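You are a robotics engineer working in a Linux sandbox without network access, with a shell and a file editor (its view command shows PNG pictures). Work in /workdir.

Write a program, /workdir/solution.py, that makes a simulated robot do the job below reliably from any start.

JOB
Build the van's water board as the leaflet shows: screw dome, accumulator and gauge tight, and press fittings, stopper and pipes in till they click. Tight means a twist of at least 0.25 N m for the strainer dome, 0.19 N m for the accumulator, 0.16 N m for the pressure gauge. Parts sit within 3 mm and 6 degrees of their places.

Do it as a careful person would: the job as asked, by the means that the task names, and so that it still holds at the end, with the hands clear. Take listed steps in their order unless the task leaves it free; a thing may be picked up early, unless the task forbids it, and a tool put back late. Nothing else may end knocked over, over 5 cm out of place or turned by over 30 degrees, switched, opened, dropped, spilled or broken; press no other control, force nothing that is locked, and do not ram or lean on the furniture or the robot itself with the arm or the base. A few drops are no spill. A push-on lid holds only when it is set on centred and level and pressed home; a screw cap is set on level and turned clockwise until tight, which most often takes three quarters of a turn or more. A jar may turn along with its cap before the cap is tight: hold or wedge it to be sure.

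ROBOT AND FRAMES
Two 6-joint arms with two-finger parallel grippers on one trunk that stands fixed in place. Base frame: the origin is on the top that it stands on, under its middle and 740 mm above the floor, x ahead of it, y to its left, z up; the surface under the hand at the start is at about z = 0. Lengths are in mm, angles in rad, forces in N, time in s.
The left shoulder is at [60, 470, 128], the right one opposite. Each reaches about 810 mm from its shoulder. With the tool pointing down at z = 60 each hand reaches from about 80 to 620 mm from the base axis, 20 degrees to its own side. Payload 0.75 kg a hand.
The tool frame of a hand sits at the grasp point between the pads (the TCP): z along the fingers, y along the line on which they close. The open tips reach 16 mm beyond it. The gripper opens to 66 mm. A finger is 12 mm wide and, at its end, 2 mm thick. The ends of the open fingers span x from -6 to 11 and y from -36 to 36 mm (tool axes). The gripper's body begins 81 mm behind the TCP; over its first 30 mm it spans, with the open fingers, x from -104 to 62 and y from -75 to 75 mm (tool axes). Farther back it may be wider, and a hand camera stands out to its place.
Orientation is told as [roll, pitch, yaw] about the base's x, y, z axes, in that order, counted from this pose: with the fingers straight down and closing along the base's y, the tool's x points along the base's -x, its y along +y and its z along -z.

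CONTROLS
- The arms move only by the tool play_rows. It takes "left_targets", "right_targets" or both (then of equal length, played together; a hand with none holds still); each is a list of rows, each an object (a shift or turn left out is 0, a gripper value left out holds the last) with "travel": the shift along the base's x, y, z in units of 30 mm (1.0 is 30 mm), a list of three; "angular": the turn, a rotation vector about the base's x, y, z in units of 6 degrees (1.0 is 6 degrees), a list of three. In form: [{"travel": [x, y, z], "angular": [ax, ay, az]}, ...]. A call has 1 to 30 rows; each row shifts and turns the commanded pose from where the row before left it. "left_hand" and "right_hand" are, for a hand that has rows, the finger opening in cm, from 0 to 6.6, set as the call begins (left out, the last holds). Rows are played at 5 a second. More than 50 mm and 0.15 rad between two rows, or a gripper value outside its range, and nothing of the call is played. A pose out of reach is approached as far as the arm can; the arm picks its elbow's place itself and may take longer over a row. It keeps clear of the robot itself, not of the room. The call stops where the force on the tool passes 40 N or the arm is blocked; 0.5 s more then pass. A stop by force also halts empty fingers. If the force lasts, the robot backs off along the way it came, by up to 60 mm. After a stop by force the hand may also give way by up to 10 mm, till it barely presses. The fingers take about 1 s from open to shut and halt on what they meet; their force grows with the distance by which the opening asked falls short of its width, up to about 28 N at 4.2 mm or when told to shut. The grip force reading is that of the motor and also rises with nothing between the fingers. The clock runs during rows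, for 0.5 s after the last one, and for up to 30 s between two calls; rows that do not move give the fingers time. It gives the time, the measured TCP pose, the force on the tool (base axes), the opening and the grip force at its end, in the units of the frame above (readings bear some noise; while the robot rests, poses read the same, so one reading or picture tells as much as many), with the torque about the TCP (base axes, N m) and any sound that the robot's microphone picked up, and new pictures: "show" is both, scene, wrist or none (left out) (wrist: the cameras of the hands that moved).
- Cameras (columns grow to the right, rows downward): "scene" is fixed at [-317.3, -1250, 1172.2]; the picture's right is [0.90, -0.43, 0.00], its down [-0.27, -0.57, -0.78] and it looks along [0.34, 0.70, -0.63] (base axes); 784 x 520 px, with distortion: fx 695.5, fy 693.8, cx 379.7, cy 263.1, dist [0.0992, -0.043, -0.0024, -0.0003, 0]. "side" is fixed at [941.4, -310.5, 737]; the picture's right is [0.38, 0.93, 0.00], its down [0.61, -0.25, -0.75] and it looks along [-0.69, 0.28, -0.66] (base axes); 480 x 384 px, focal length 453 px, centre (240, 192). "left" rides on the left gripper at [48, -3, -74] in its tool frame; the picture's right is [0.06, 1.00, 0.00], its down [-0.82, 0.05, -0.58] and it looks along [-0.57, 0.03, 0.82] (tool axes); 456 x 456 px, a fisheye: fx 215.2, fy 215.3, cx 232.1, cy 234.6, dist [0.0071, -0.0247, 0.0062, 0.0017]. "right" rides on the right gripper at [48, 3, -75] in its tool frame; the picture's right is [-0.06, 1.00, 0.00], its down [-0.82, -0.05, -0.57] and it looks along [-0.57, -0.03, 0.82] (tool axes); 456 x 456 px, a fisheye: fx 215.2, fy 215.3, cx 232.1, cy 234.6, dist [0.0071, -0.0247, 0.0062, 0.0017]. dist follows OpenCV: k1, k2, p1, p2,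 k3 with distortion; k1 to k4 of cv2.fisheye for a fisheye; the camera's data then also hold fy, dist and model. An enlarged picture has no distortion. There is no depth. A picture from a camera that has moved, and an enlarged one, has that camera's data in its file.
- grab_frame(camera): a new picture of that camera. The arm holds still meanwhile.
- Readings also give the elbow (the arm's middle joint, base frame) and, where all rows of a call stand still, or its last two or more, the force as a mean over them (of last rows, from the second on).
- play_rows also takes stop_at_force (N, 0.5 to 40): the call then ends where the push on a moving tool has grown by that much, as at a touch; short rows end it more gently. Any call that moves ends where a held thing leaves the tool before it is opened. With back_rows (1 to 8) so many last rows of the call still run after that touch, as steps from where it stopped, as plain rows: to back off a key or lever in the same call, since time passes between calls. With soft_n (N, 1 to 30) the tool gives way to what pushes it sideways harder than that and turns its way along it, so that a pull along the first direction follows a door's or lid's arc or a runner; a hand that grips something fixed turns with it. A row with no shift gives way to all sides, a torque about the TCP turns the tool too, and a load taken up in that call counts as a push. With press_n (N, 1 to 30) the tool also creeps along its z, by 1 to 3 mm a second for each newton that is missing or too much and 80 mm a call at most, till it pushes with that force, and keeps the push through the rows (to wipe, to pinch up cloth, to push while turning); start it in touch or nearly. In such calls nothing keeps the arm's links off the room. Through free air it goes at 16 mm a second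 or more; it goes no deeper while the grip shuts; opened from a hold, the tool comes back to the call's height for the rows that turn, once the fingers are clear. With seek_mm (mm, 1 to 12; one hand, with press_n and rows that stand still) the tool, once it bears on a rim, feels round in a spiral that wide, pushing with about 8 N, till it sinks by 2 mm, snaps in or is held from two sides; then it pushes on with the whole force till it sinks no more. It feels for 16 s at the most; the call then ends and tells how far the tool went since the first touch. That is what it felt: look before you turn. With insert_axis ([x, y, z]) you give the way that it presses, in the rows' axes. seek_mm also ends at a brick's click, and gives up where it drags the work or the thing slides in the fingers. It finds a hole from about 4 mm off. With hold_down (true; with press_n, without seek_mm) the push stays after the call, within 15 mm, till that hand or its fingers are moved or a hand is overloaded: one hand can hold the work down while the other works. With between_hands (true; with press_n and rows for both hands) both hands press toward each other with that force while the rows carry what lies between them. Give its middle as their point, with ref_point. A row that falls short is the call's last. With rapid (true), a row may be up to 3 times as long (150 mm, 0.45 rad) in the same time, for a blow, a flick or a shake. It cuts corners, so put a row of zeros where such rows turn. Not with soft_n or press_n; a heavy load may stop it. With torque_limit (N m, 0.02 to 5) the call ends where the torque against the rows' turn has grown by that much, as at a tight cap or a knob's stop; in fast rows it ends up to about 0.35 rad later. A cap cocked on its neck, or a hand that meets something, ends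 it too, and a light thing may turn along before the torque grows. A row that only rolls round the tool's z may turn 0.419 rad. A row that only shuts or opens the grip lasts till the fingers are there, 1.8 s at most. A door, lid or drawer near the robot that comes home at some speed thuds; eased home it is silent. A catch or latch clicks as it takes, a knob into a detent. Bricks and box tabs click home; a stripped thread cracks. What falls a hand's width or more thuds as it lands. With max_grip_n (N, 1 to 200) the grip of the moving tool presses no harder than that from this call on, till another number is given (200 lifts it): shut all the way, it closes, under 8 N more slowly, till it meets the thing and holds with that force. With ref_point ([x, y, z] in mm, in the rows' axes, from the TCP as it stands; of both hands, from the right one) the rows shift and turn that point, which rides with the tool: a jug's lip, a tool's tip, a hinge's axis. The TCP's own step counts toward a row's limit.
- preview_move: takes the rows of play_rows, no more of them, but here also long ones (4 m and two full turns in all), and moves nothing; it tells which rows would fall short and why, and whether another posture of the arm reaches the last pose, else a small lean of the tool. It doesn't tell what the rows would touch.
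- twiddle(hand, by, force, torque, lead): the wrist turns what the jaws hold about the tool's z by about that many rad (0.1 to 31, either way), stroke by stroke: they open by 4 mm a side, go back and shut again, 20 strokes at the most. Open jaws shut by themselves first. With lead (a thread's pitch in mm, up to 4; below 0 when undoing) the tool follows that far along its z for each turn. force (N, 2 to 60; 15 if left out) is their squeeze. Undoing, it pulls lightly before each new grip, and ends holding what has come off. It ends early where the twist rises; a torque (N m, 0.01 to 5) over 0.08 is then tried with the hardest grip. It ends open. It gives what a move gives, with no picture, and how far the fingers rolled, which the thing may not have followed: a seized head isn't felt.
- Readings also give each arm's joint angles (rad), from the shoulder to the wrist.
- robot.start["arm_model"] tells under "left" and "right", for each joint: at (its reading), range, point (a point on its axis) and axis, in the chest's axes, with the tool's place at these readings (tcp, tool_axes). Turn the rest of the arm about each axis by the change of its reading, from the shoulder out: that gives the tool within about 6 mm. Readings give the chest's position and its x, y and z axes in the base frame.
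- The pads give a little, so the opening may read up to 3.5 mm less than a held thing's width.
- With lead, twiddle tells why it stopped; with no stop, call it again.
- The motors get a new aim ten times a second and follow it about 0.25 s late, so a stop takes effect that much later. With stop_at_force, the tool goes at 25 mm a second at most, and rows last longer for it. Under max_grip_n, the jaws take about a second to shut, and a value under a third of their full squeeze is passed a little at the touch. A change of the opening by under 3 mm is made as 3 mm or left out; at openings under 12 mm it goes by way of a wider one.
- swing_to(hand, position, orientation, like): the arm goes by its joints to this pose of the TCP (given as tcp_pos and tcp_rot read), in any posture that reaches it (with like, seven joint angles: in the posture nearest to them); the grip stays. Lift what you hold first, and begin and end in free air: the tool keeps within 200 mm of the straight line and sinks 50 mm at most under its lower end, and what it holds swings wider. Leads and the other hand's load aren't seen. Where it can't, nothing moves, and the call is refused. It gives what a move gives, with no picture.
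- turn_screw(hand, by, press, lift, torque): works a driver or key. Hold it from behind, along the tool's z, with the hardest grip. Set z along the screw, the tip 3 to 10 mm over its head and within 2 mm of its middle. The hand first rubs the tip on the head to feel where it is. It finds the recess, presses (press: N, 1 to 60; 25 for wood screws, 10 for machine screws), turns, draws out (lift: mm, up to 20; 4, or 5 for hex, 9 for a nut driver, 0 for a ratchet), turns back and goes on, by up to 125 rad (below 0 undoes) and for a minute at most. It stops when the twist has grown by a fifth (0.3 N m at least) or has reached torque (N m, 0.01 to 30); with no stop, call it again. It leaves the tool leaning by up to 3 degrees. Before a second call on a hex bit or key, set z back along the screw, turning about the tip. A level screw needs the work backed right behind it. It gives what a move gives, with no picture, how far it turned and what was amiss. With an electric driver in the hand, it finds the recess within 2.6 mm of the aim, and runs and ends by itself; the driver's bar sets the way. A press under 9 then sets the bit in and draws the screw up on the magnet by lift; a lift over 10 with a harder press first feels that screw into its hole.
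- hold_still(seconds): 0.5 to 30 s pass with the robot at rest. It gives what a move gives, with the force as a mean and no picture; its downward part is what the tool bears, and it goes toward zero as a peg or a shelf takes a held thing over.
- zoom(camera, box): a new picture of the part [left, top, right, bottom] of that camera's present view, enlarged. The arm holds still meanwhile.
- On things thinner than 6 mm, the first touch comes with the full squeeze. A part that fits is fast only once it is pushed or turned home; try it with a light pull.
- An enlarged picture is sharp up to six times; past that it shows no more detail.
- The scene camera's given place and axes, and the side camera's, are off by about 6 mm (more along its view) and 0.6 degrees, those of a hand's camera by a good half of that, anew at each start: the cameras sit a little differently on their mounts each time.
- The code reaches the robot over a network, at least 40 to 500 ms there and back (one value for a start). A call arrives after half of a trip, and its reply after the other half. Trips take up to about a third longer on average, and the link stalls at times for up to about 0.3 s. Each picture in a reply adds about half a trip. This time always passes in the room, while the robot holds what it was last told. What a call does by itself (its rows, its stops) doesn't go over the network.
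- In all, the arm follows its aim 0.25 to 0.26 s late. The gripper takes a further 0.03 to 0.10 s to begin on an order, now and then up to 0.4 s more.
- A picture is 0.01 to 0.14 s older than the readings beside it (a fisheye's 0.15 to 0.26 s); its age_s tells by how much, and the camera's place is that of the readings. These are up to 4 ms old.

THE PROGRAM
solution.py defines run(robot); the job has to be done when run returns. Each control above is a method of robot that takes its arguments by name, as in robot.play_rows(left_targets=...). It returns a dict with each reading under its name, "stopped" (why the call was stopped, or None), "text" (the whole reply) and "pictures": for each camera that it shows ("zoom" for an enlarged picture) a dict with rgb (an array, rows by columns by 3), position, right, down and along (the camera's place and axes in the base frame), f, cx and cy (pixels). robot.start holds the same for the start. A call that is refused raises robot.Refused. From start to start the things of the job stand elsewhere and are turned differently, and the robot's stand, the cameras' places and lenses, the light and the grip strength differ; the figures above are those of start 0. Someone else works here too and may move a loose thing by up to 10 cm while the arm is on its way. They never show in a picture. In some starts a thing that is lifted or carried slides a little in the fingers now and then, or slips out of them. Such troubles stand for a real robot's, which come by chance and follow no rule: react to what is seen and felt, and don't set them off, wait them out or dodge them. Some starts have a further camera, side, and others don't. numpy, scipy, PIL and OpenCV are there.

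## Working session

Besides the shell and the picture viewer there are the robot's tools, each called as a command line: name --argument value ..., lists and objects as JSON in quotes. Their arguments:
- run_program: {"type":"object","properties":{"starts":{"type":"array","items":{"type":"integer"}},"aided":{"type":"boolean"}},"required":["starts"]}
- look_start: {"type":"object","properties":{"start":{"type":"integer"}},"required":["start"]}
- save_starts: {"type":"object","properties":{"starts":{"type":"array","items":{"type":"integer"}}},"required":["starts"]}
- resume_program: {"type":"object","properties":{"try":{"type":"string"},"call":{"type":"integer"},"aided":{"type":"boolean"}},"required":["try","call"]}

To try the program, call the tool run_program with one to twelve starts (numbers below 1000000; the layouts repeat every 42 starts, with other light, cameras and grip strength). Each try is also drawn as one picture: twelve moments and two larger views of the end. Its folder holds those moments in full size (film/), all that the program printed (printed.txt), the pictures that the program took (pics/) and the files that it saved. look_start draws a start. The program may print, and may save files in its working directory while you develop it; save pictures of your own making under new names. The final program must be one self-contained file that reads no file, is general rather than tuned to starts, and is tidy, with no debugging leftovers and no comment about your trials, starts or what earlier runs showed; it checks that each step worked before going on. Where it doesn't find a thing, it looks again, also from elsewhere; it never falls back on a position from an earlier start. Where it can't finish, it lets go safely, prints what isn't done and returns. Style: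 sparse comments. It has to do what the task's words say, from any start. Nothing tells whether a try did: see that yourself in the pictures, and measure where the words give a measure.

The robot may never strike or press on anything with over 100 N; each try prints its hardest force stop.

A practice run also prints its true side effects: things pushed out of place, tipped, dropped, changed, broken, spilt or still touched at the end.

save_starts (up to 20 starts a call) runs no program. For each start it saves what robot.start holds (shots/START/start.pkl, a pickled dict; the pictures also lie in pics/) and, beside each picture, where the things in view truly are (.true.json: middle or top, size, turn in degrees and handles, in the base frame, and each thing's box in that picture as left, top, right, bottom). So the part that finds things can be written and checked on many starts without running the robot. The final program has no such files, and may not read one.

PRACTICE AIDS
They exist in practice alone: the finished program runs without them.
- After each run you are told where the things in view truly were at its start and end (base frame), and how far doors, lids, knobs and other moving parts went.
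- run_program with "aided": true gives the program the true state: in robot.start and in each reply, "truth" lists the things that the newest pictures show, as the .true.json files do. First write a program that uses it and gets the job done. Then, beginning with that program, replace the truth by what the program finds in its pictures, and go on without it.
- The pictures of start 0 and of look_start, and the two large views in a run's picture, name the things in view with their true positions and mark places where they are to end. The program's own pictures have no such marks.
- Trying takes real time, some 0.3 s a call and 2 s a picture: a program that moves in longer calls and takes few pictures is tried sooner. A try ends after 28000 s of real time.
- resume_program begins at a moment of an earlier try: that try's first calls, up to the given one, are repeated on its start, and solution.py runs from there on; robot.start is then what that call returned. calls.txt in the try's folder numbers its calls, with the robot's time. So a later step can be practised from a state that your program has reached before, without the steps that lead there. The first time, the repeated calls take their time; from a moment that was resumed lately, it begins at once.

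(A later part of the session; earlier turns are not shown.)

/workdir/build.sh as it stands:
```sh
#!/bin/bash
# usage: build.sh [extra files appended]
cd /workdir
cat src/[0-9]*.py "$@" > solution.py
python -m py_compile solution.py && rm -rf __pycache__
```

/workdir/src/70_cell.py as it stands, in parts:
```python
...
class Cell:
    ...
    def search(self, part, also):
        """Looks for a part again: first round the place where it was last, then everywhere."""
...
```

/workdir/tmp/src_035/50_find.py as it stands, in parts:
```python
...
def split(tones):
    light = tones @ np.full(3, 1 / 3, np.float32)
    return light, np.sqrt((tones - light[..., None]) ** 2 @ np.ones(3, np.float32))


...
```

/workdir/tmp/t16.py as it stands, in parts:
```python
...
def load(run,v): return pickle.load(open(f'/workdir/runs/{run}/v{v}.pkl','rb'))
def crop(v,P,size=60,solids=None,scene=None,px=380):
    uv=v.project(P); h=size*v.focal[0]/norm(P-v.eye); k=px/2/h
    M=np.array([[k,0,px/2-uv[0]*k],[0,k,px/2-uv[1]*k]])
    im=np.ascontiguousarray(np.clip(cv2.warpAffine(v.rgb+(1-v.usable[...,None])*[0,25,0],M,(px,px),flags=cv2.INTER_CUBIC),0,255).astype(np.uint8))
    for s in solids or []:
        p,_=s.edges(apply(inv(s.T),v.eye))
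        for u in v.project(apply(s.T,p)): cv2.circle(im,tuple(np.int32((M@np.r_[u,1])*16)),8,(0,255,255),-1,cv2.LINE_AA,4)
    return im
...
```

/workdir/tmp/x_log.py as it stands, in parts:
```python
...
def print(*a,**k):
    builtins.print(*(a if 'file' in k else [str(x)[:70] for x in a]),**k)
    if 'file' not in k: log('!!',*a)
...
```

run_program --starts '[2016,2017,2018,2020,2021,2023,2024,2027,2028,2029,2033,2039]'

```text
start 2016: the program ran to its end; ended at 1569 s after 878 calls; force stops 0; side effects: none; picture: runs/037_start2016/film.png
truly, at the start (base frame, mm): dome seal middle [325.0, 230.0, 19.0], turned -90.0 degrees; strainer screen middle [199.0, -32.0, 31.0], turned 141.0 degrees; strainer dome middle [327.0, 314.0, 34.0], turned -34.0 degrees; accumulator middle [241.0, 249.0, 36.0], turned -14.0 degrees; pressure gauge middle [336.0, 420.0, 23.0], turned -108.0 degrees; check fitting middle [441.0, -384.0, 21.0], turned -84.0 degrees; pipe tail middle [380.0, -320.0, 49.0], turned -90.0 degrees; check fitting middle [331.0, -408.0, 21.0], turned -161.0 degrees; pipe tail middle [380.0, -390.0, 49.0], turned -90.0 degrees; check fitting middle [304.0, -247.0, 21.0], turned 148.0 degrees; pipe tail middle [380.0, -250.0, 49.0], turned -90.0 degrees; port stopper middle [180.0, -413.0, 13.0], turned 103.0 degrees; manifold plate middle [340.0, -20.0, 36.0], turned -90.0 degrees; water kit board middle [330.0, -20.0, 15.0], turned -90.0 degrees; water board leaflet middle [607.0, 32.0, 133.0], turned -89.0 degrees
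truly, at the end (base frame, mm): dome seal middle [381.0, 87.0, 51.0], turned 163.0 degrees; strainer screen middle [381.0, 88.0, 73.0], turned -151.0 degrees; strainer dome middle [382.0, 88.0, 78.0], turned -37.0 degrees; accumulator middle [381.0, -20.0, 107.0], turned -173.0 degrees; pressure gauge middle [381.0, -125.0, 66.0], turned -50.0 degrees; check fitting middle [294.0, 88.0, 67.0], turned 136.0 degrees; pipe tail middle [294.0, 88.0, 119.0], turned 28.0 degrees; check fitting middle [293.0, 16.0, 67.0], turned -118.0 degrees; pipe tail middle [293.0, 16.0, 119.0], turned -144.0 degrees; check fitting middle [293.0, -56.0, 67.0], turned 165.0 degrees; pipe tail middle [293.0, -56.0, 119.0], turned 116.0 degrees; port stopper middle [293.0, -128.0, 55.0], turned 45.0 degrees; orange t-shirt middle [398.0, -757.0, 32.0], its own corners (two of the hem, then the upper outer ends) [[337.0, -761.0, 2.0], [390.0, -755.0, 1.0], [431.0, -858.0, 1.0], [347.0, -682.0, 1.0]], the middle of its top edge [481.0, -766.0, 3.0], 18% lying open
The water board is built.

start 2017: the program ran to its end; ended at 1606 s after 884 calls; force stops 0; side effects: none; picture: runs/037_start2017/film.png
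truly, at the start (base frame, mm): dome seal middle [325.0, 230.0, 19.0], turned -90.0 degrees; strainer screen middle [370.0, 396.0, 31.0], turned 47.0 degrees; strainer dome middle [233.0, 340.0, 34.0], turned 141.0 degrees; accumulator middle [506.0, 236.0, 27.0], turned -29.0 degrees; pressure gauge middle [465.0, 365.0, 32.0], turned -46.0 degrees; check fitting middle [388.0, -441.0, 21.0], turned 29.0 degrees; pipe tail middle [380.0, -320.0, 49.0], turned -90.0 degrees; check fitting middle [326.0, -395.0, 21.0], turned 71.0 degrees; pipe tail middle [380.0, -390.0, 49.0], turned -90.0 degrees; check fitting middle [343.0, -349.0, 21.0], turned 36.0 degrees; pipe tail middle [380.0, -250.0, 49.0], turned -90.0 degrees; port stopper middle [207.0, -130.0, 20.0], turned 128.0 degrees; manifold plate middle [340.0, -20.0, 36.0], turned -90.0 degrees; water kit board middle [330.0, -20.0, 15.0], turned -90.0 degrees; water board leaflet middle [605.0, -21.0, 133.0], turned -90.0 degrees
truly, at the end (base frame, mm): dome seal middle [381.0, 87.0, 51.0], turned 89.0 degrees; strainer screen middle [382.0, 87.0, 73.0], turned -45.0 degrees; strainer dome middle [382.0, 87.0, 78.0], turned 138.0 degrees; accumulator middle [381.0, -21.0, 107.0], turned 76.0 degrees; pressure gauge middle [381.0, -126.0, 66.0], turned 24.0 degrees; check fitting middle [294.0, 88.0, 67.0], turned 167.0 degrees; pipe tail middle [294.0, 88.0, 119.0], turned 45.0 degrees; check fitting middle [293.0, 16.0, 67.0], turned 177.0 degrees; pipe tail middle [293.0, 16.0, 119.0], turned 72.0 degrees; check fitting middle [293.0, -56.0, 67.0], turned -162.0 degrees; pipe tail middle [293.0, -56.0, 119.0], turned -96.0 degrees; port stopper middle [293.0, -128.0, 55.0], turned -130.0 degrees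; orange t-shirt middle [398.0, -757.0, 32.0], its own corners (two of the hem, then the upper outer ends) [[337.0, -761.0, 2.0], [390.0, -755.0, 1.0], [431.0, -858.0, 1.0], [347.0, -682.0, 1.0]], the middle of its top edge [481.0, -766.0, 3.0], 18% lying open
The water board is built.

start 2018: the program ran to its end; ended at 1601 s after 838 calls; force stops 0; side effects: none; picture: runs/037_start2018/film.png
truly, at the start (base frame, mm): dome seal middle [325.0, 230.0, 19.0], turned -90.0 degrees; strainer screen middle [264.0, 388.0, 31.0], turned 53.0 degrees; strainer dome middle [386.0, 419.0, 32.0], turned 130.0 degrees; accumulator middle [246.0, 243.0, 36.0], turned 66.0 degrees; pressure gauge middle [455.0, 290.0, 32.0], turned 142.0 degrees; check fitting middle [300.0, -241.0, 21.0], turned 160.0 degrees; pipe tail middle [380.0, -320.0, 49.0], turned -90.0 degrees; check fitting middle [440.0, -393.0, 21.0], turned 113.0 degrees; pipe tail middle [380.0, -390.0, 49.0], turned -90.0 degrees; check fitting middle [342.0, -343.0, 21.0], turned -41.0 degrees; pipe tail middle [380.0, -250.0, 49.0], turned -90.0 degrees; port stopper middle [205.0, -169.0, 20.0], turned 39.0 degrees; manifold plate middle [340.0, -20.0, 36.0], turned -90.0 degrees; water kit board middle [330.0, -20.0, 15.0], turned -90.0 degrees; water board leaflet middle [605.0, -24.0, 133.0], turned -92.0 degrees
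truly, at the end (base frame, mm): dome seal middle [381.0, 87.0, 51.0], turned 96.0 degrees; strainer screen middle [381.0, 87.0, 73.0], turned -49.0 degrees; strainer dome middle [382.0, 87.0, 78.0], turned -15.0 degrees; accumulator middle [381.0, -21.0, 107.0], turned 172.0 degrees; pressure gauge middle [381.0, -126.0, 66.0], turned 63.0 degrees; check fitting middle [294.0, 88.0, 67.0], turned 179.0 degrees; pipe tail middle [294.0, 88.0, 119.0], turned 47.0 degrees; check fitting middle [293.0, 16.0, 67.0], turned -119.0 degrees; pipe tail middle [293.0, 16.0, 119.0], turned -152.0 degrees; check fitting middle [293.0, -56.0, 67.0], turned 165.0 degrees; pipe tail middle [293.0, -56.0, 119.0], turned 126.0 degrees; port stopper middle [293.0, -128.0, 55.0], turned -70.0 degrees; orange t-shirt middle [399.0, -757.0, 32.0], its own corners (two of the hem, then the upper outer ends) [[337.0, -761.0, 2.0], [390.0, -755.0, 1.0], [432.0, -858.0, 1.0], [348.0, -682.0, 1.0]], the middle of its top edge [481.0, -766.0, 3.0], 18% lying open
The water board is built.

start 2020: the program ran to its end; ended at 1491 s after 814 calls; force stops 0; side effects: none; picture: runs/037_start2020/film.png
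truly, at the start (base frame, mm): dome seal middle [325.0, 230.0, 19.0], turned -90.0 degrees; strainer screen middle [217.0, 201.0, 31.0], turned -56.0 degrees; strainer dome middle [230.0, 335.0, 34.0], turned 104.0 degrees; accumulator middle [410.0, 230.0, 81.0], turned -90.0 degrees; pressure gauge middle [306.0, 353.0, 32.0], turned 135.0 degrees; check fitting middle [398.0, -464.0, 14.0], turned -18.0 degrees; pipe tail middle [380.0, -320.0, 49.0], turned -90.0 degrees; check fitting middle [422.0, -385.0, 21.0], turned -33.0 degrees; pipe tail middle [380.0, -390.0, 49.0], turned -90.0 degrees; check fitting middle [309.0, -307.0, 21.0], turned -28.0 degrees; pipe tail middle [380.0, -250.0, 49.0], turned -90.0 degrees; port stopper middle [291.0, -224.0, 20.0], turned 180.0 degrees; manifold plate middle [340.0, -20.0, 36.0], turned -90.0 degrees; water kit board middle [330.0, -20.0, 15.0], turned -90.0 degrees; water board leaflet middle [607.0, 38.0, 133.0], turned -89.0 degrees
truly, at the end (base frame, mm): dome seal middle [382.0, 87.0, 51.0], turned 161.0 degrees; strainer screen middle [382.0, 87.0, 73.0], turned 104.0 degrees; strainer dome middle [382.0, 87.0, 78.0], turned 85.0 degrees; accumulator middle [381.0, -21.0, 107.0], turned 168.0 degrees; pressure gauge middle [381.0, -126.0, 66.0], turned -128.0 degrees; check fitting middle [294.0, 88.0, 67.0], turned -179.0 degrees; pipe tail middle [294.0, 88.0, 119.0], turned -137.0 degrees; check fitting middle [293.0, 16.0, 67.0], turned -122.0 degrees; pipe tail middle [293.0, 16.0, 119.0], turned 77.0 degrees; check fitting middle [293.0, -56.0, 67.0], turned -151.0 degrees; pipe tail middle [293.0, -56.0, 119.0], turned -89.0 degrees; port stopper middle [293.0, -128.0, 55.0], turned -47.0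 degrees; orange t-shirt middle [398.0, -757.0, 32.0], its own corners (two of the hem, then the upper outer ends) [[337.0, -761.0, 2.0], [390.0, -755.0, 1.0], [431.0, -858.0, 1.0], [347.0, -682.0, 1.0]], the middle of its top edge [481.0, -766.0, 3.0], 18% lying open
truly, parts that move: label printer cover turns from 0 (shut) to 110 (open) degrees: -0 at the start, -0 to -0 on the way, -0 at the end
The water board is built.

start 2021: the program ran to its end; ended at 1814 s after 909 calls; force stops 1, the hardest at 40 N; side effects: none; picture: runs/037_start2021/film.png
truly, at the start (base frame, mm): dome seal middle [325.0, 230.0, 19.0], turned -90.0 degrees; strainer screen middle [492.0, 399.0, 15.0], turned 90.0 degrees; strainer dome middle [202.0, 363.0, 34.0], turned -20.0 degrees; accumulator middle [292.0, 324.0, 36.0], turned -106.0 degrees; pressure gauge middle [452.0, 290.0, 32.0], turned 88.0 degrees; check fitting middle [439.0, -243.0, 21.0], turned 137.0 degrees; pipe tail middle [380.0, -320.0, 49.0], turned -90.0 degrees; check fitting middle [303.0, -364.0, 21.0], turned -11.0 degrees; pipe tail middle [380.0, -390.0, 49.0], turned -90.0 degrees; check fitting middle [439.0, -407.0, 21.0], turned -177.0 degrees; pipe tail middle [380.0, -250.0, 49.0], turned -90.0 degrees; port stopper middle [195.0, -277.0, 20.0], turned 46.0 degrees; manifold plate middle [340.0, -20.0, 36.0], turned -90.0 degrees; water kit board middle [330.0, -20.0, 15.0], turned -90.0 degrees; water board leaflet middle [610.0, 5.0, 133.0], turned -90.0 degrees
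truly, at the end (base frame, mm): dome seal middle [381.0, 88.0, 51.0], turned 94.0 degrees; strainer screen middle [172.0, -59.0, 22.0], turned 10.0 degrees; strainer dome middle [381.0, 88.0, 78.0], turned 53.0 degrees; accumulator middle [381.0, -20.0, 107.0], turned 79.0 degrees; pressure gauge middle [381.0, -125.0, 66.0], turned 46.0 degrees; check fitting middle [293.0, 88.0, 67.0], turned -149.0 degrees; pipe tail middle [293.0, 88.0, 119.0], turned -141.0 degrees; check fitting middle [293.0, 16.0, 67.0], turned -154.0 degrees; pipe tail middle [293.0, 16.0, 119.0], turned 52.0 degrees; check fitting middle [293.0, -56.0, 67.0], turned 136.0 degrees; pipe tail middle [293.0, -56.0, 119.0], turned -70.0 degrees; port stopper middle [293.0, -128.0, 55.0], turned -138.0 degrees; orange t-shirt middle [398.0, -757.0, 32.0], its own corners (two of the hem, then the upper outer ends) [[337.0, -761.0, 2.0], [390.0, -755.0, 1.0], [431.0, -858.0, 1.0], [347.0, -682.0, 1.0]], the middle of its top edge [481.0, -766.0, 3.0], 18% lying open
truly, parts that move: label printer cover turns from 0 (shut) to 110 (open) degrees: -0 at the start, -0 to -0 on the way, -0 at the end
dome: stopped in row 1 (left hand): the force on the tool passed its limit at 40 N (the readings are from after the stop); the commanded pose is now the measured one
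dome: it is not where it was
dome: it is not where it was
accumulator: it slipped out of the fingers
gauge: it slipped out of the fingers
The water board is built.

start 2023: the program ran to its end; ended at 1606 s after 899 calls; force stops 0; side effects: none; picture: runs/037_start2023/film.png
truly, at the start (base frame, mm): dome seal middle [325.0, 230.0, 19.0], turned -90.0 degrees; strainer screen middle [367.0, 397.0, 31.0], turned -41.0 degrees; strainer dome middle [293.0, 373.0, 34.0], turned -42.0 degrees; accumulator middle [557.0, 302.0, 27.0], turned 134.0 degrees; pressure gauge middle [191.0, 316.0, 32.0], turned 22.0 degrees; check fitting middle [431.0, -286.0, 21.0], turned 98.0 degrees; pipe tail middle [380.0, -320.0, 49.0], turned -90.0 degrees; check fitting middle [225.0, -150.0, 21.0], turned 0.0 degrees; pipe tail middle [380.0, -390.0, 49.0], turned -90.0 degrees; check fitting middle [341.0, -439.0, 21.0], turned 149.0 degrees; pipe tail middle [380.0, -250.0, 49.0], turned -90.0 degrees; port stopper middle [345.0, -336.0, 20.0], turned 175.0 degrees; manifold plate middle [340.0, -20.0, 36.0], turned -90.0 degrees; water kit board middle [330.0, -20.0, 15.0], turned -90.0 degrees; water board leaflet middle [601.0, -31.0, 133.0], turned -92.0 degrees
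truly, at the end (base frame, mm): dome seal middle [381.0, 88.0, 51.0], turned -12.0 degrees; strainer screen middle [381.0, 88.0, 73.0], turned -110.0 degrees; strainer dome middle [381.0, 88.0, 78.0], turned -65.0 degrees; accumulator middle [381.0, -20.0, 107.0], turned 50.0 degrees; pressure gauge middle [381.0, -125.0, 66.0], turned 130.0 degrees; check fitting middle [293.0, 88.0, 67.0], turned -151.0 degrees; pipe tail middle [293.0, 88.0, 119.0], turned -137.0 degrees; check fitting middle [293.0, 16.0, 67.0], turned 174.0 degrees; pipe tail middle [293.0, 16.0, 119.0], turned -135.0 degrees; check fitting middle [293.0, -56.0, 67.0], turned -144.0 degrees; pipe tail middle [293.0, -56.0, 119.0], turned 148.0 degrees; port stopper middle [293.0, -128.0, 55.0], turned -77.0 degrees; orange t-shirt middle [398.0, -757.0, 32.0], its own corners (two of the hem, then the upper outer ends) [[337.0, -761.0, 2.0], [390.0, -755.0, 1.0], [431.0, -858.0, 1.0], [347.0, -682.0, 1.0]], the middle of its top edge [481.0, -766.0, 3.0], 18% lying open
The water board is built.

start 2024: the program ran to its end; ended at 1930 s after 874 calls; force stops 0; side effects: none; picture: runs/037_start2024/film.png
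truly, at the start (base frame, mm): dome seal middle [348.0, 229.0, 36.0], turned -87.0 degrees; strainer screen middle [245.0, 195.0, 31.0], turned -170.0 degrees; strainer dome middle [419.0, 407.0, 34.0], turned 152.0 degrees; accumulator middle [597.0, 254.0, 27.0], turned 174.0 degrees; pressure gauge middle [365.0, 230.0, 28.0], turned 1.0 degrees; check fitting middle [138.0, -168.0, 12.0], turned 1.0 degrees; pipe tail middle [380.0, -320.0, 49.0], turned -90.0 degrees; check fitting middle [211.0, -299.0, 21.0], turned 46.0 degrees; pipe tail middle [380.0, -390.0, 49.0], turned -90.0 degrees; check fitting middle [440.0, -339.0, 21.0], turned 1.0 degrees; pipe tail middle [380.0, -250.0, 49.0], turned -90.0 degrees; port stopper middle [171.0, -49.0, 11.0], turned 164.0 degrees; manifold plate middle [340.0, -20.0, 36.0], turned -90.0 degrees; water kit board middle [330.0, -20.0, 15.0], turned -90.0 degrees; water board leaflet middle [591.0, -41.0, 133.0], turned -90.0 degrees
truly, at the end (base frame, mm): dome seal middle [382.0, 88.0, 51.0], turned -160.0 degrees; strainer screen middle [381.0, 88.0, 73.0], turned -43.0 degrees; strainer dome middle [381.0, 87.0, 78.0], turned 179.0 degrees; accumulator middle [381.0, -21.0, 107.0], turned -142.0 degrees; pressure gauge middle [381.0, -126.0, 66.0], turned 100.0 degrees; check fitting middle [293.0, 88.0, 67.0], turned 90.0 degrees; pipe tail middle [293.0, 88.0, 119.0], turned -151.0 degrees; check fitting middle [293.0, 16.0, 67.0], turned -149.0 degrees; pipe tail middle [293.0, 16.0, 119.0], turned 57.0 degrees; check fitting middle [293.0, -56.0, 67.0], turned 179.0 degrees; pipe tail middle [293.0, -56.0, 119.0], turned -45.0 degrees; port stopper middle [293.0, -128.0, 55.0], turned -90.0 degrees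; orange t-shirt middle [398.0, -757.0, 32.0], its own corners (two of the hem, then the upper outer ends) [[337.0, -761.0, 2.0], [390.0, -755.0, 1.0], [431.0, -858.0, 1.0], [347.0, -682.0, 1.0]], the middle of its top edge [481.0, -766.0, 3.0], 18% lying open
truly, parts that move: label printer cover turns from 0 (shut) to 110 (open) degrees: -0 at the start, -0 to -0 on the way, -0 at the end
gauge: it is not where it was
red fitting: it is not where it was
red pipe: it is not where it was
The water board is built.

start 2027: the program ran to its end; ended at 1734 s after 933 calls; force stops 0; side effects: none; picture: runs/037_start2027/film.png
truly, at the start (base frame, mm): dome seal middle [325.0, 230.0, 19.0], turned -90.0 degrees; strainer screen middle [208.0, 251.0, 31.0], turned -70.0 degrees; strainer dome middle [299.0, 362.0, 34.0], turned 19.0 degrees; accumulator middle [406.0, 522.0, 27.0], turned -66.0 degrees; pressure gauge middle [160.0, 333.0, 21.0], turned -90.0 degrees; check fitting middle [171.0, -167.0, 13.0], turned -117.0 degrees; pipe tail middle [380.0, -320.0, 49.0], turned -90.0 degrees; check fitting middle [234.0, -281.0, 21.0], turned -9.0 degrees; pipe tail middle [380.0, -390.0, 49.0], turned -90.0 degrees; check fitting middle [420.0, -392.0, 21.0], turned 148.0 degrees; pipe tail middle [380.0, -250.0, 49.0], turned -90.0 degrees; port stopper middle [334.0, -370.0, 20.0], turned 56.0 degrees; manifold plate middle [340.0, -20.0, 36.0], turned -90.0 degrees; water kit board middle [330.0, -20.0, 15.0], turned -90.0 degrees; water board leaflet middle [594.0, -39.0, 133.0], turned -88.0 degrees
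truly, at the end (base frame, mm): dome seal middle [380.0, 88.0, 51.0], turned 104.0 degrees; strainer screen middle [381.0, 87.0, 73.0], turned -45.0 degrees; strainer dome middle [381.0, 87.0, 78.0], turned -42.0 degrees; accumulator middle [381.0, -21.0, 107.0], turned 53.0 degrees; pressure gauge middle [381.0, -126.0, 66.0], turned -168.0 degrees; check fitting middle [293.0, 87.0, 67.0], turned 105.0 degrees; pipe tail middle [293.0, 87.0, 119.0], turned -153.0 degrees; check fitting middle [293.0, 15.0, 67.0], turned 156.0 degrees; pipe tail middle [293.0, 15.0, 119.0], turned -138.0 degrees; check fitting middle [293.0, -57.0, 67.0], turned -74.0 degrees; pipe tail middle [293.0, -57.0, 119.0], turned -130.0 degrees; port stopper middle [293.0, -129.0, 55.0], turned -73.0 degrees; orange t-shirt middle [398.0, -757.0, 32.0], its own corners (two of the hem, then the upper outer ends) [[337.0, -761.0, 2.0], [390.0, -755.0, 1.0], [431.0, -858.0, 1.0], [347.0, -682.0, 1.0]], the middle of its top edge [481.0, -766.0, 3.0], 18% lying open
The water board is built.

start 2028: the program ran to its end; ended at 1848 s after 873 calls; force stops 0; side effects: none; picture: runs/037_start2028/film.png
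truly, at the start (base frame, mm): dome seal middle [325.0, 180.0, 19.0], turned -90.0 degrees; strainer screen middle [163.0, 116.0, 15.0], turned -88.0 degrees; strainer dome middle [176.0, 226.0, 31.0], turned -61.0 degrees; accumulator middle [494.0, 146.0, 29.0], turned -9.0 degrees; pressure gauge middle [211.0, 322.0, 32.0], turned -38.0 degrees; check fitting middle [314.0, -345.0, 21.0], turned -23.0 degrees; pipe tail middle [380.0, -370.0, 49.0], turned -90.0 degrees; check fitting middle [326.0, -440.0, 21.0], turned 59.0 degrees; pipe tail middle [380.0, -440.0, 49.0], turned -90.0 degrees; check fitting middle [356.0, -485.0, 21.0], turned -66.0 degrees; pipe tail middle [380.0, -300.0, 49.0], turned -90.0 degrees; port stopper middle [446.0, -320.0, 20.0], turned -80.0 degrees; manifold plate middle [340.0, -70.0, 36.0], turned -90.0 degrees; water kit board middle [330.0, -70.0, 15.0], turned -90.0 degrees; water board leaflet middle [607.0, -71.0, 133.0], turned -91.0 degrees
truly, at the end (base frame, mm): dome seal middle [381.0, 37.0, 51.0], turned 90.0 degrees; strainer screen middle [381.0, 38.0, 73.0], turned -45.0 degrees; strainer dome middle [381.0, 38.0, 78.0], turned -138.0 degrees; accumulator middle [381.0, -70.0, 107.0], turned -100.0 degrees; pressure gauge middle [381.0, -175.0, 66.0], turned 4.0 degrees; check fitting middle [293.0, 38.0, 67.0], turned -138.0 degrees; pipe tail middle [293.0, 38.0, 119.0], turned -163.0 degrees; check fitting middle [293.0, -34.0, 67.0], turned -179.0 degrees; pipe tail middle [293.0, -34.0, 119.0], turned 15.0 degrees; check fitting middle [293.0, -106.0, 67.0], turned 160.0 degrees; pipe tail middle [293.0, -106.0, 119.0], turned -43.0 degrees; port stopper middle [293.0, -178.0, 55.0], turned -76.0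 degrees; orange t-shirt middle [399.0, -807.0, 32.0], its own corners (two of the hem, then the upper outer ends) [[337.0, -811.0, 2.0], [390.0, -805.0, 1.0], [432.0, -908.0, 1.0], [348.0, -732.0, 1.0]], the middle of its top edge [481.0, -816.0, 3.0], 18% lying open
blue fitting: it is not where it was
The water board is built.

start 2029: the program ran to its end; ended at 1667 s after 846 calls; force stops 0; side effects: none; picture: runs/037_start2029/film.png
truly, at the start (base frame, mm): dome seal middle [325.0, 230.0, 19.0], turned -90.0 degrees; strainer screen middle [168.0, 278.0, 15.0], turned -90.0 degrees; strainer dome middle [230.0, 366.0, 34.0], turned -169.0 degrees; accumulator middle [560.0, 279.0, 27.0], turned -167.0 degrees; pressure gauge middle [329.0, 450.0, 21.0], turned 179.0 degrees; check fitting middle [194.0, -299.0, 21.0], turned 7.0 degrees; pipe tail middle [380.0, -320.0, 49.0], turned -90.0 degrees; check fitting middle [486.0, -278.0, 12.0], turned 11.0 degrees; pipe tail middle [380.0, -390.0, 49.0], turned -90.0 degrees; check fitting middle [341.0, -432.0, 21.0], turned 110.0 degrees; pipe tail middle [380.0, -250.0, 49.0], turned -90.0 degrees; port stopper middle [413.0, -265.0, 20.0], turned 167.0 degrees; manifold plate middle [340.0, -20.0, 36.0], turned -90.0 degrees; water kit board middle [330.0, -20.0, 15.0], turned -90.0 degrees; water board leaflet middle [602.0, -54.0, 133.0], turned -89.0 degrees
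truly, at the end (base frame, mm): dome seal middle [381.0, 88.0, 51.0], turned -18.0 degrees; strainer screen middle [381.0, 87.0, 73.0], turned 63.0 degrees; strainer dome middle [382.0, 88.0, 78.0], turned 154.0 degrees; accumulator middle [382.0, -20.0, 107.0], turned 7.0 degrees; pressure gauge middle [381.0, -125.0, 66.0], turned 119.0 degrees; check fitting middle [294.0, 88.0, 67.0], turned -157.0 degrees; pipe tail middle [294.0, 88.0, 119.0], turned 37.0 degrees; check fitting middle [294.0, 16.0, 67.0], turned -89.0 degrees; pipe tail middle [294.0, 16.0, 119.0], turned -122.0 degrees; check fitting middle [293.0, -56.0, 67.0], turned -165.0 degrees; pipe tail middle [293.0, -56.0, 119.0], turned -71.0 degrees; port stopper middle [293.0, -128.0, 55.0], turned -135.0 degrees; orange t-shirt middle [399.0, -757.0, 32.0], its own corners (two of the hem, then the upper outer ends) [[337.0, -761.0, 2.0], [390.0, -755.0, 1.0], [432.0, -858.0, 1.0], [348.0, -682.0, 1.0]], the middle of its top edge [481.0, -766.0, 3.0], 18% lying open
screen: it is not where it was
The water board is built.

start 2033: the program ran to its end; ended at 1461 s after 803 calls; force stops 0; side effects: none; picture: runs/037_start2033/film.png
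truly, at the start (base frame, mm): dome seal middle [325.0, 280.0, 19.0], turned -90.0 degrees; strainer screen middle [208.0, 313.0, 31.0], turned 6.0 degrees; strainer dome middle [222.0, 418.0, 34.0], turned 35.0 degrees; accumulator middle [65.0, 119.0, 28.0], turned -20.0 degrees; pressure gauge middle [360.0, 393.0, 32.0], turned 93.0 degrees; check fitting middle [204.0, -235.0, 21.0], turned 107.0 degrees; pipe tail middle [380.0, -270.0, 49.0], turned -90.0 degrees; check fitting middle [200.0, -178.0, 21.0], turned -174.0 degrees; pipe tail middle [380.0, -340.0, 49.0], turned -90.0 degrees; check fitting middle [221.0, -103.0, 21.0], turned -45.0 degrees; pipe tail middle [380.0, -200.0, 49.0], turned -90.0 degrees; port stopper middle [289.0, -407.0, 14.0], turned -53.0 degrees; manifold plate middle [340.0, 30.0, 36.0], turned -90.0 degrees; water kit board middle [330.0, 30.0, 15.0], turned -90.0 degrees; water board leaflet middle [590.0, 97.0, 133.0], turned -92.0 degrees
truly, at the end (base frame, mm): dome seal middle [383.0, 138.0, 51.0], turned -16.0 degrees; strainer screen middle [382.0, 138.0, 73.0], turned 36.0 degrees; strainer dome middle [382.0, 138.0, 78.0], turned 123.0 degrees; accumulator middle [382.0, 30.0, 107.0], turned 160.0 degrees; pressure gauge middle [382.0, -75.0, 66.0], turned -167.0 degrees; check fitting middle [294.0, 138.0, 67.0], turned -122.0 degrees; pipe tail middle [294.0, 138.0, 119.0], turned 26.0 degrees; check fitting middle [294.0, 66.0, 67.0], turned -163.0 degrees; pipe tail middle [294.0, 66.0, 119.0], turned -151.0 degrees; check fitting middle [294.0, -6.0, 67.0], turned 141.0 degrees; pipe tail middle [294.0, -6.0, 119.0], turned 126.0 degrees; port stopper middle [294.0, -78.0, 55.0], turned 165.0 degrees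; orange t-shirt middle [398.0, -707.0, 32.0], its own corners (two of the hem, then the upper outer ends) [[337.0, -711.0, 2.0], [390.0, -705.0, 1.0], [431.0, -808.0, 1.0], [347.0, -632.0, 1.0]], the middle of its top edge [481.0, -716.0, 3.0], 18% lying open
truly, parts that move: label printer cover turns from 0 (shut) to 110 (open) degrees: -0 at the start, -0 to -0 on the way, -0 at the end
The water board is built.

start 2039: the program ran to its end; ended at 1812 s after 892 calls; force stops 0; side effects: none; picture: runs/037_start2039/film.png
truly, at the start (base frame, mm): dome seal middle [325.0, 230.0, 19.0], turned -90.0 degrees; strainer screen middle [197.0, 114.0, 31.0], turned 99.0 degrees; strainer dome middle [330.0, 341.0, 34.0], turned 74.0 degrees; accumulator middle [410.0, 230.0, 81.0], turned -90.0 degrees; pressure gauge middle [456.0, 351.0, 32.0], turned 149.0 degrees; check fitting middle [452.0, -314.0, 21.0], turned 76.0 degrees; pipe tail middle [380.0, -320.0, 49.0], turned -90.0 degrees; check fitting middle [409.0, -482.0, 12.0], turned -44.0 degrees; pipe tail middle [380.0, -390.0, 49.0], turned -90.0 degrees; check fitting middle [260.0, -517.0, 12.0], turned 99.0 degrees; pipe tail middle [380.0, -250.0, 49.0], turned -90.0 degrees; port stopper middle [310.0, -387.0, 20.0], turned 30.0 degrees; manifold plate middle [340.0, -20.0, 36.0], turned -90.0 degrees; water kit board middle [330.0, -20.0, 15.0], turned -90.0 degrees; water board leaflet middle [600.0, -76.0, 133.0], turned -89.0 degrees
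truly, at the end (base frame, mm): dome seal middle [382.0, 88.0, 51.0], turned 170.0 degrees; strainer screen middle [382.0, 88.0, 73.0], turned -141.0 degrees; strainer dome middle [382.0, 88.0, 78.0], turned 71.0 degrees; accumulator middle [382.0, -20.0, 107.0], turned -51.0 degrees; pressure gauge middle [382.0, -125.0, 66.0], turned -139.0 degrees; check fitting middle [294.0, 88.0, 67.0], turned 106.0 degrees; pipe tail middle [294.0, 88.0, 119.0], turned 57.0 degrees; check fitting middle [294.0, 16.0, 67.0], turned -34.0 degrees; pipe tail middle [294.0, 16.0, 119.0], turned -148.0 degrees; check fitting middle [294.0, -56.0, 67.0], turned -110.0 degrees; pipe tail middle [294.0, -56.0, 119.0], turned 158.0 degrees; port stopper middle [294.0, -128.0, 55.0], turned -75.0 degrees; orange t-shirt middle [398.0, -757.0, 32.0], its own corners (two of the hem, then the upper outer ends) [[337.0, -761.0, 2.0], [390.0, -755.0, 1.0], [431.0, -858.0, 1.0], [347.0, -682.0, 1.0]], the middle of its top edge [481.0, -766.0, 3.0], 18% lying open
truly, parts that move: label printer cover turns from 0 (shut) to 110 (open) degrees: -0 at the start, -0 to -0 on the way, -0 at the end
gauge: it is not where it was
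red fitting: the arm fell short
The water board is built.
```

```bash
cd /workdir && python3 - <<'E'
import json,glob,re
from PIL import Image,ImageDraw
d='runs/037_start2021'
fs=sorted(glob.glob(d+'/pics/*.json'),key=lambda f:int(re.search(r'(\d+)_\w+\.json',f).group(1)))
for f in fs[:70]:
    j=json.load(open(f))
    print(f.split('/')[-1],j['position'],[round(x,2) for x in j['along']])
E
ls runs/037_start2021/film
```

```text
000_left.json [235.2, 55.1, 353.1] [0.57, 0.05, -0.82]
000_scene.json [826.0, 185.1, 935.3] [-0.49, -0.21, -0.84]
000_side.json [-251.1, -1125.9, 1346.7] [0.31, 0.62, -0.72]
000_right.json [246.0, -194.3, 339.6] [0.56, -0.04, -0.83]
004_left.json [332.2, 123.3, 271.2] [0.02, -0.74, -0.67]
006_left.json [144.8, 130.8, 272.9] [0.48, -0.39, -0.78]
009_left.json [232.1, 305.3, 268.4] [-0.04, -0.43, -0.9]
011_left.json [438.6, 199.7, 302.9] [0.59, 0.31, -0.75]
014_left.json [464.2, 466.5, 285.4] [0.07, -0.57, -0.82]
016_left.json [245.0, 414.4, 267.2] [0.53, -0.09, -0.84]
020_right.json [249.0, -450.5, 262.5] [0.48, -0.01, -0.88]
023_right.json [462.2, -511.2, 278.1] [0.08, 0.56, -0.82]
026_right.json [449.9, -240.3, 294.4] [0.5, -0.38, -0.78]
028_right.json [235.8, -356.3, 266.7] [-0.01, 0.4, -0.92]
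031_right.json [152.9, -180.5, 269.3] [0.48, 0.29, -0.83]
034_right.json [338.9, -174.7, 268.8] [0.05, 0.71, -0.71]
039_left.json [292.8, 196.5, 156.3] [0.48, 0.04, -0.87]
048_left.json [408.1, 110.0, 188.5] [-0.38, -0.09, -0.92]
050_right.json [322.2, -68.9, 160.0] [0.44, 0.88, -0.16]
053_left.json [403.6, 108.5, 168.7] [-0.38, -0.08, -0.92]
054_right.json [321.8, -69.4, 159.2] [0.44, 0.88, -0.16]
060_left.json [395.2, 108.0, 208.8] [-0.39, -0.08, -0.92]
061_right.json [321.5, -69.7, 157.7] [0.44, 0.88, -0.16]
066_left.json [330.9, 93.5, 177.2] [0.59, -0.18, -0.79]
079_left.json [329.6, 94.6, 172.3] [0.59, -0.18, -0.79]
082_right.json [381.6, -98.2, 149.3] [0.05, 0.99, -0.16]
086_left.json [514.5, 395.4, 145.4] [0.17, 0.06, -0.98]
097_left.json [395.0, 181.5, 111.7] [-0.17, -0.98, 0.05]
100_right.json [429.3, -32.7, 137.9] [-0.33, 0.93, -0.16]
102_left.json [396.9, 180.5, 97.7] [-0.17, -0.98, 0.05]
103_right.json [429.6, -32.5, 138.1] [-0.33, 0.93, -0.16]
114_left.json [405.5, 222.2, 100.0] [-0.17, -0.98, 0.06]
115_right.json [430.6, -31.9, 138.2] [-0.33, 0.93, -0.16]
120_left.json [172.5, 374.8, 162.5] [0.39, -0.28, -0.88]
127_left.json [407.9, 85.1, 235.1] [-0.38, -0.09, -0.92]
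130_right.json [299.3, -110.2, 215.6] [0.43, 0.89, -0.16]
132_left.json [408.1, 84.8, 220.3] [-0.37, -0.09, -0.92]
133_right.json [299.0, -110.2, 214.9] [0.43, 0.89, -0.16]
143_left.json [354.2, 38.0, 218.5] [0.31, 0.47, -0.82]
146_left.json [328.2, 140.5, 274.8] [0.02, -0.74, -0.67]
148_left.json [131.3, 137.1, 274.0] [0.47, -0.4, -0.78]
150_left.json [241.2, 292.1, 268.6] [-0.04, -0.44, -0.9]
152_left.json [439.4, 212.1, 302.7] [0.58, 0.33, -0.74]
155_left.json [452.4, 455.7, 287.8] [0.05, -0.57, -0.82]
157_left.json [234.3, 418.2, 266.0] [0.54, -0.08, -0.84]
160_right.json [243.5, -446.8, 269.0] [0.49, -0.01, -0.87]
162_right.json [451.3, -497.5, 281.8] [0.07, 0.56, -0.83]
165_right.json [447.0, -222.3, 299.7] [0.52, -0.37, -0.77]
167_right.json [253.1, -338.5, 272.7] [-0.01, 0.4, -0.92]
169_right.json [135.3, -187.2, 272.5] [0.47, 0.31, -0.82]
171_right.json [341.6, -156.8, 272.0] [0.03, 0.71, -0.71]
175_right.json [342.8, 49.0, 189.0] [-0.17, -0.26, -0.95]
186_right.json [154.1, -40.7, 159.0] [-0.13, 0.21, -0.97]
192_right.json [146.4, -33.1, 161.7] [-0.15, 0.23, -0.96]
194_right.json [228.2, -119.6, 67.2] [-0.66, 0.75, -0.1]
196_right.json [253.5, -137.5, 227.7] [-0.56, 0.64, -0.52]
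199_right.json [32.7, 26.6, 257.4] [0.66, -0.35, -0.66]
201_right.json [-4.4, -167.2, 198.2] [0.71, 0.62, -0.33]
205_left.json [146.6, 2.9, 160.6] [-0.37, -0.08, -0.92]
213_left.json [397.3, 180.0, 130.0] [-0.16, -0.96, 0.21]
215_right.json [216.9, 89.5, 200.4] [0.99, -0.06, -0.14]
219_left.json [394.7, 179.1, 109.4] [-0.17, -0.96, 0.22]
220_right.json [216.7, 89.6, 199.1] [0.99, -0.06, -0.14]
224_left.json [405.9, 221.0, 85.7] [-0.16, -0.96, 0.22]
225_right.json [216.7, 89.5, 197.7] [0.99, -0.06, -0.14]
228_left.json [340.3, 115.3, 217.1] [0.45, -0.44, -0.78]
303_left.json [342.1, 115.7, 220.4] [0.45, -0.43, -0.78]
305_right.json [308.9, -81.8, 176.9] [0.43, 0.89, -0.15]
309_left.json [284.6, 315.3, 161.1] [0.3, -0.05, -0.95]
320_left.json [263.3, 304.2, 276.3] [0.63, 0.04, -0.77]
00_0s.png
01_51s.png
02_118s.png
03_193s.png
04_271s.png
05_453s.png
06_629s.png
07_912s.png
08_1071s.png
09_1320s.png
10_1547s.png
11_1814s.png
```

View /workdir/runs/037_start2021/film.png

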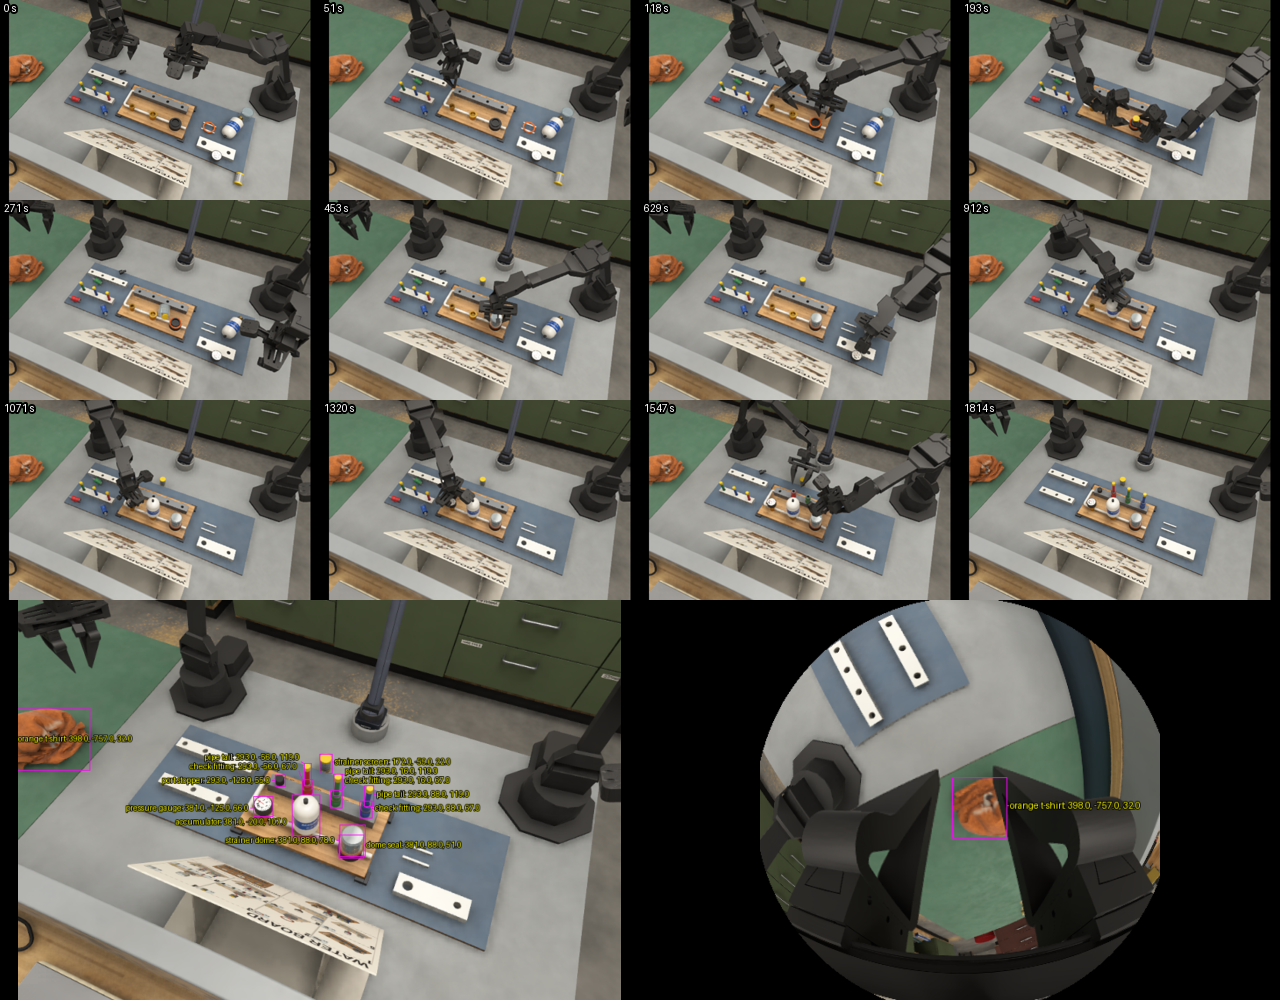

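```bash
cd /workdir && python3 - <<'E'
from PIL import Image,ImageDraw
d='runs/037_start2021/pics/'
fs=['114_left','115_right','120_left','127_left','130_right','132_left','133_right','143_left','146_left','175_right','186_right','192_right']
W=Image.new('RGB',(456*4,456*3))
for k,f in enumerate(fs):
    im=Image.open(d+f+'.png').crop((114,100,342,328)).resize((456,456),Image.BICUBIC); ImageDraw.Draw(im).text((5,5),f,fill=(255,255,0))
    W.paste(im,(456*(k%4),456*(k//4)))
W.save('tmp/f2021.png')
E
sed -n 112,145p runs/037_start2021/calls.txt | tr '\n' ';'
```

```text
112 234.9 s play_rows;113 236.8 s play_rows;114 240.7 s play_rows;115 247.4 s play_rows;116 248.8 s play_rows;117 248.9 s grab_frame;118 255.1 s play_rows;119 255.3 s grab_frame;120 258.2 s play_rows;121 258.4 s grab_frame;122 260.9 s play_rows;123 261.1 s grab_frame;124 265.8 s play_rows;125 265.9 s grab_frame;126 270.6 s play_rows;127 270.8 s grab_frame;128 274.0 s play_rows;129 274.2 s grab_frame;130 276.4 s play_rows;131 278.3 s play_rows;132 278.5 s grab_frame;133 281.8 s play_rows;134 282.0 s grab_frame;135 286.5 s play_rows;136 286.7 s grab_frame;137 291.2 s play_rows;138 291.4 s grab_frame;139 293.7 s play_rows;140 293.9 s grab_frame;141 296.8 s play_rows;142 297.0 s grab_frame;143 325.4 s play_rows;144 329.0 s play_rows;145 329.2 s grab_frame;
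```

View /workdir/tmp/f2021.png

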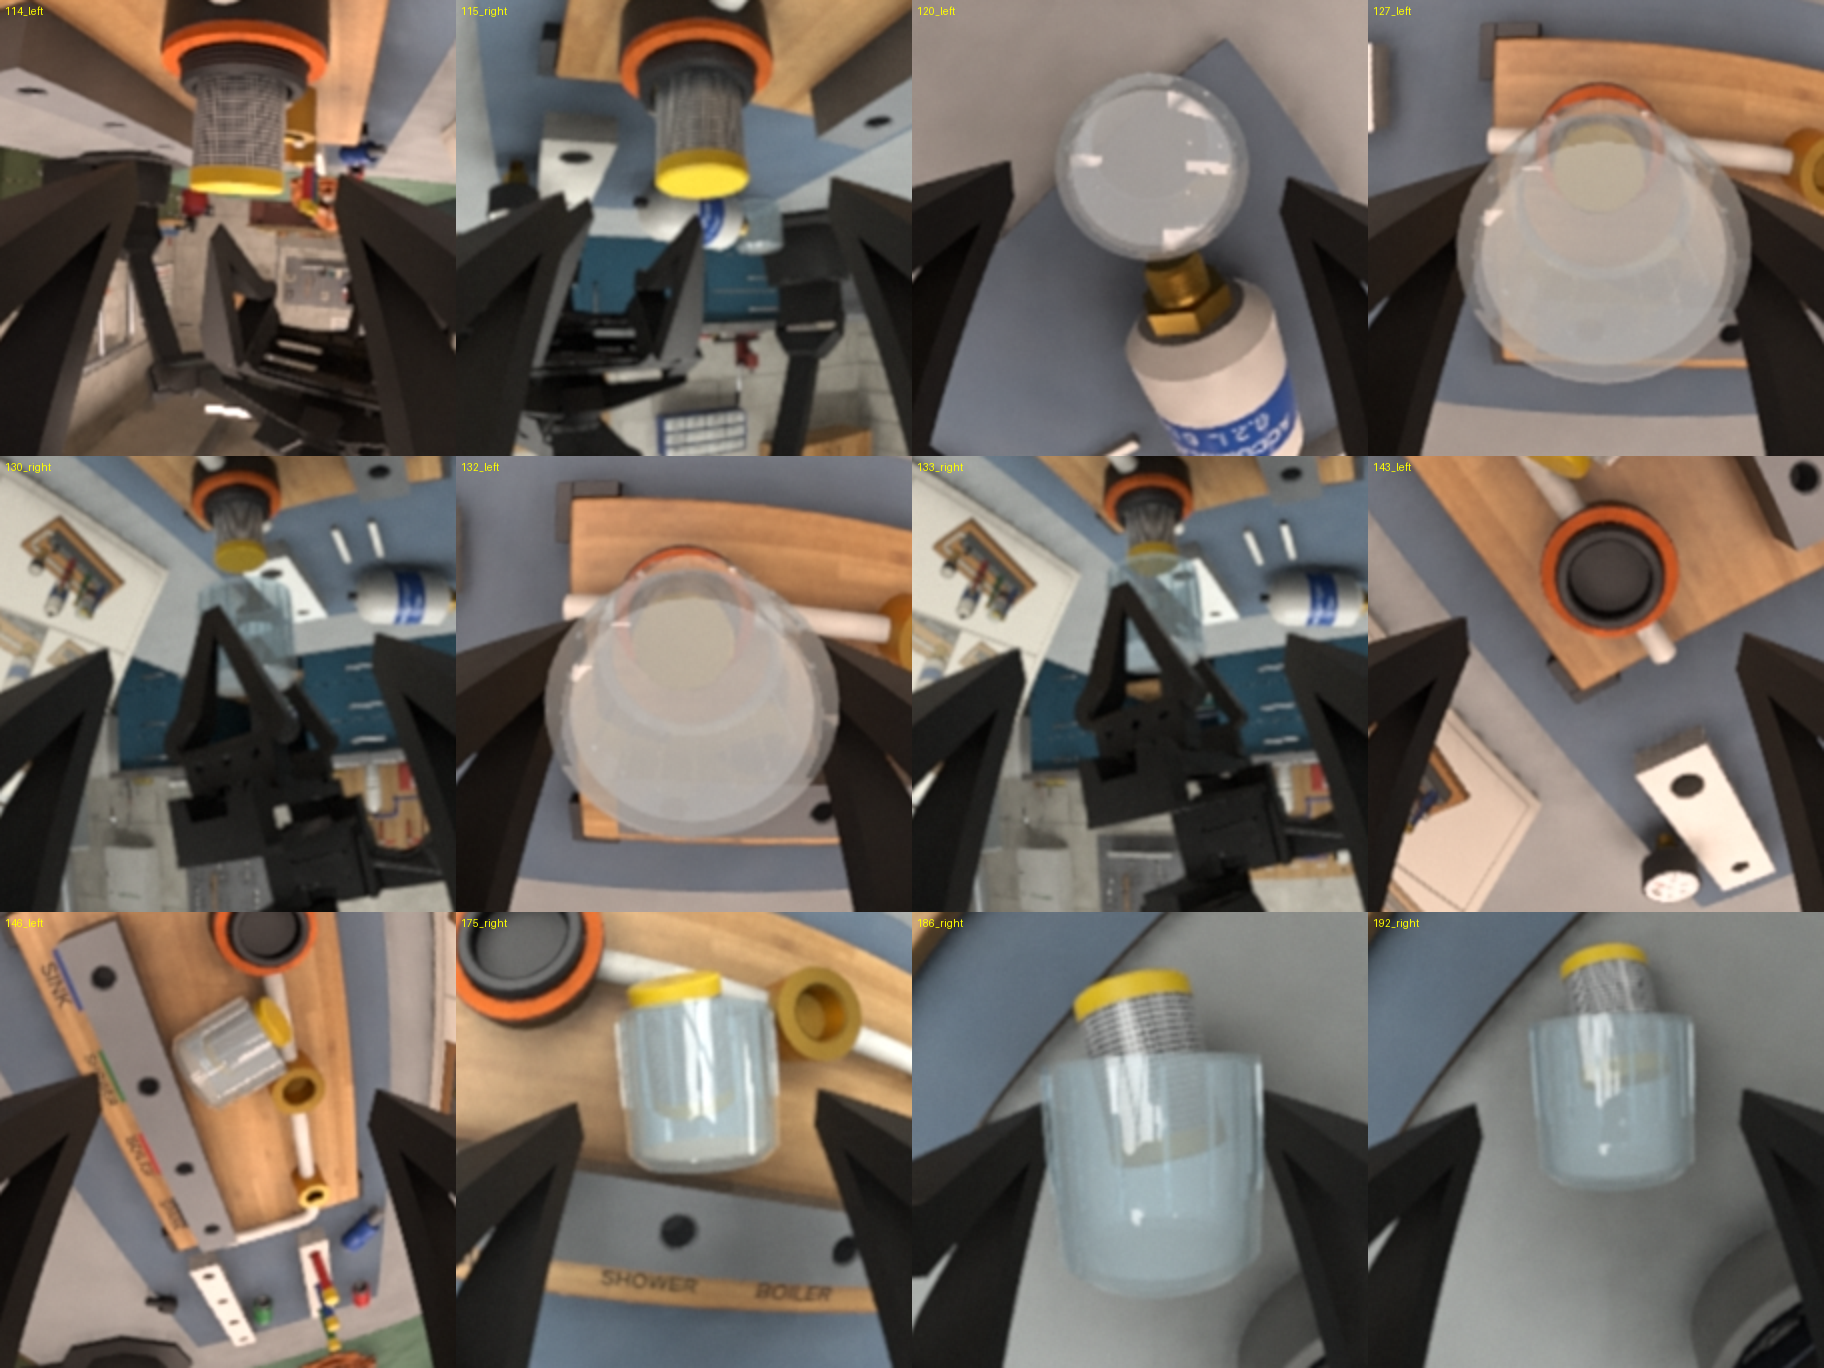

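```bash
cd /workdir && sed -n 95,117p runs/037_start2021/calls.txt | tr '\n' ';'; cat > tmp/x_peek.py <<'E'


def run(robot):
    from PIL import Image
    print(robot.start["text"][:1500])
    robot.grab_frame(camera="left"); robot.grab_frame(camera="right")
    for cam in ("right",):
        Image.fromarray(robot.zoom(camera=cam, box=[180, 80, 300, 200])["pictures"]["zoom"]["rgb"]).save("peek.png")
E
./build.sh tmp/x_peek.py
```

```text
95 204.9 s play_rows;96 208.5 s play_rows;97 208.6 s grab_frame;98 210.2 s play_rows;99 212.2 s play_rows;100 214.5 s play_rows;101 216.5 s play_rows;102 222.0 s play_rows;103 222.2 s grab_frame;104 226.2 s play_rows;105 226.4 s grab_frame;106 228.3 s play_rows;107 228.5 s grab_frame;108 228.9 s grab_frame;109 231.5 s play_rows;110 232.6 s play_rows;111 233.6 s play_rows;112 234.9 s play_rows;113 236.8 s play_rows;114 240.7 s play_rows;115 247.4 s play_rows;116 248.8 s play_rows;117 248.9 s grab_frame;
```

```bash
cd /workdir && tail -8 solution.py
```

```text
def run(robot):
    from PIL import Image
    print(robot.start["text"][:1500])
    robot.grab_frame(camera="left"); robot.grab_frame(camera="right")
    for cam in ("right",):
        Image.fromarray(robot.zoom(camera=cam, box=[180, 80, 300, 200])["pictures"]["zoom"]["rgb"]).save("peek.png")
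```

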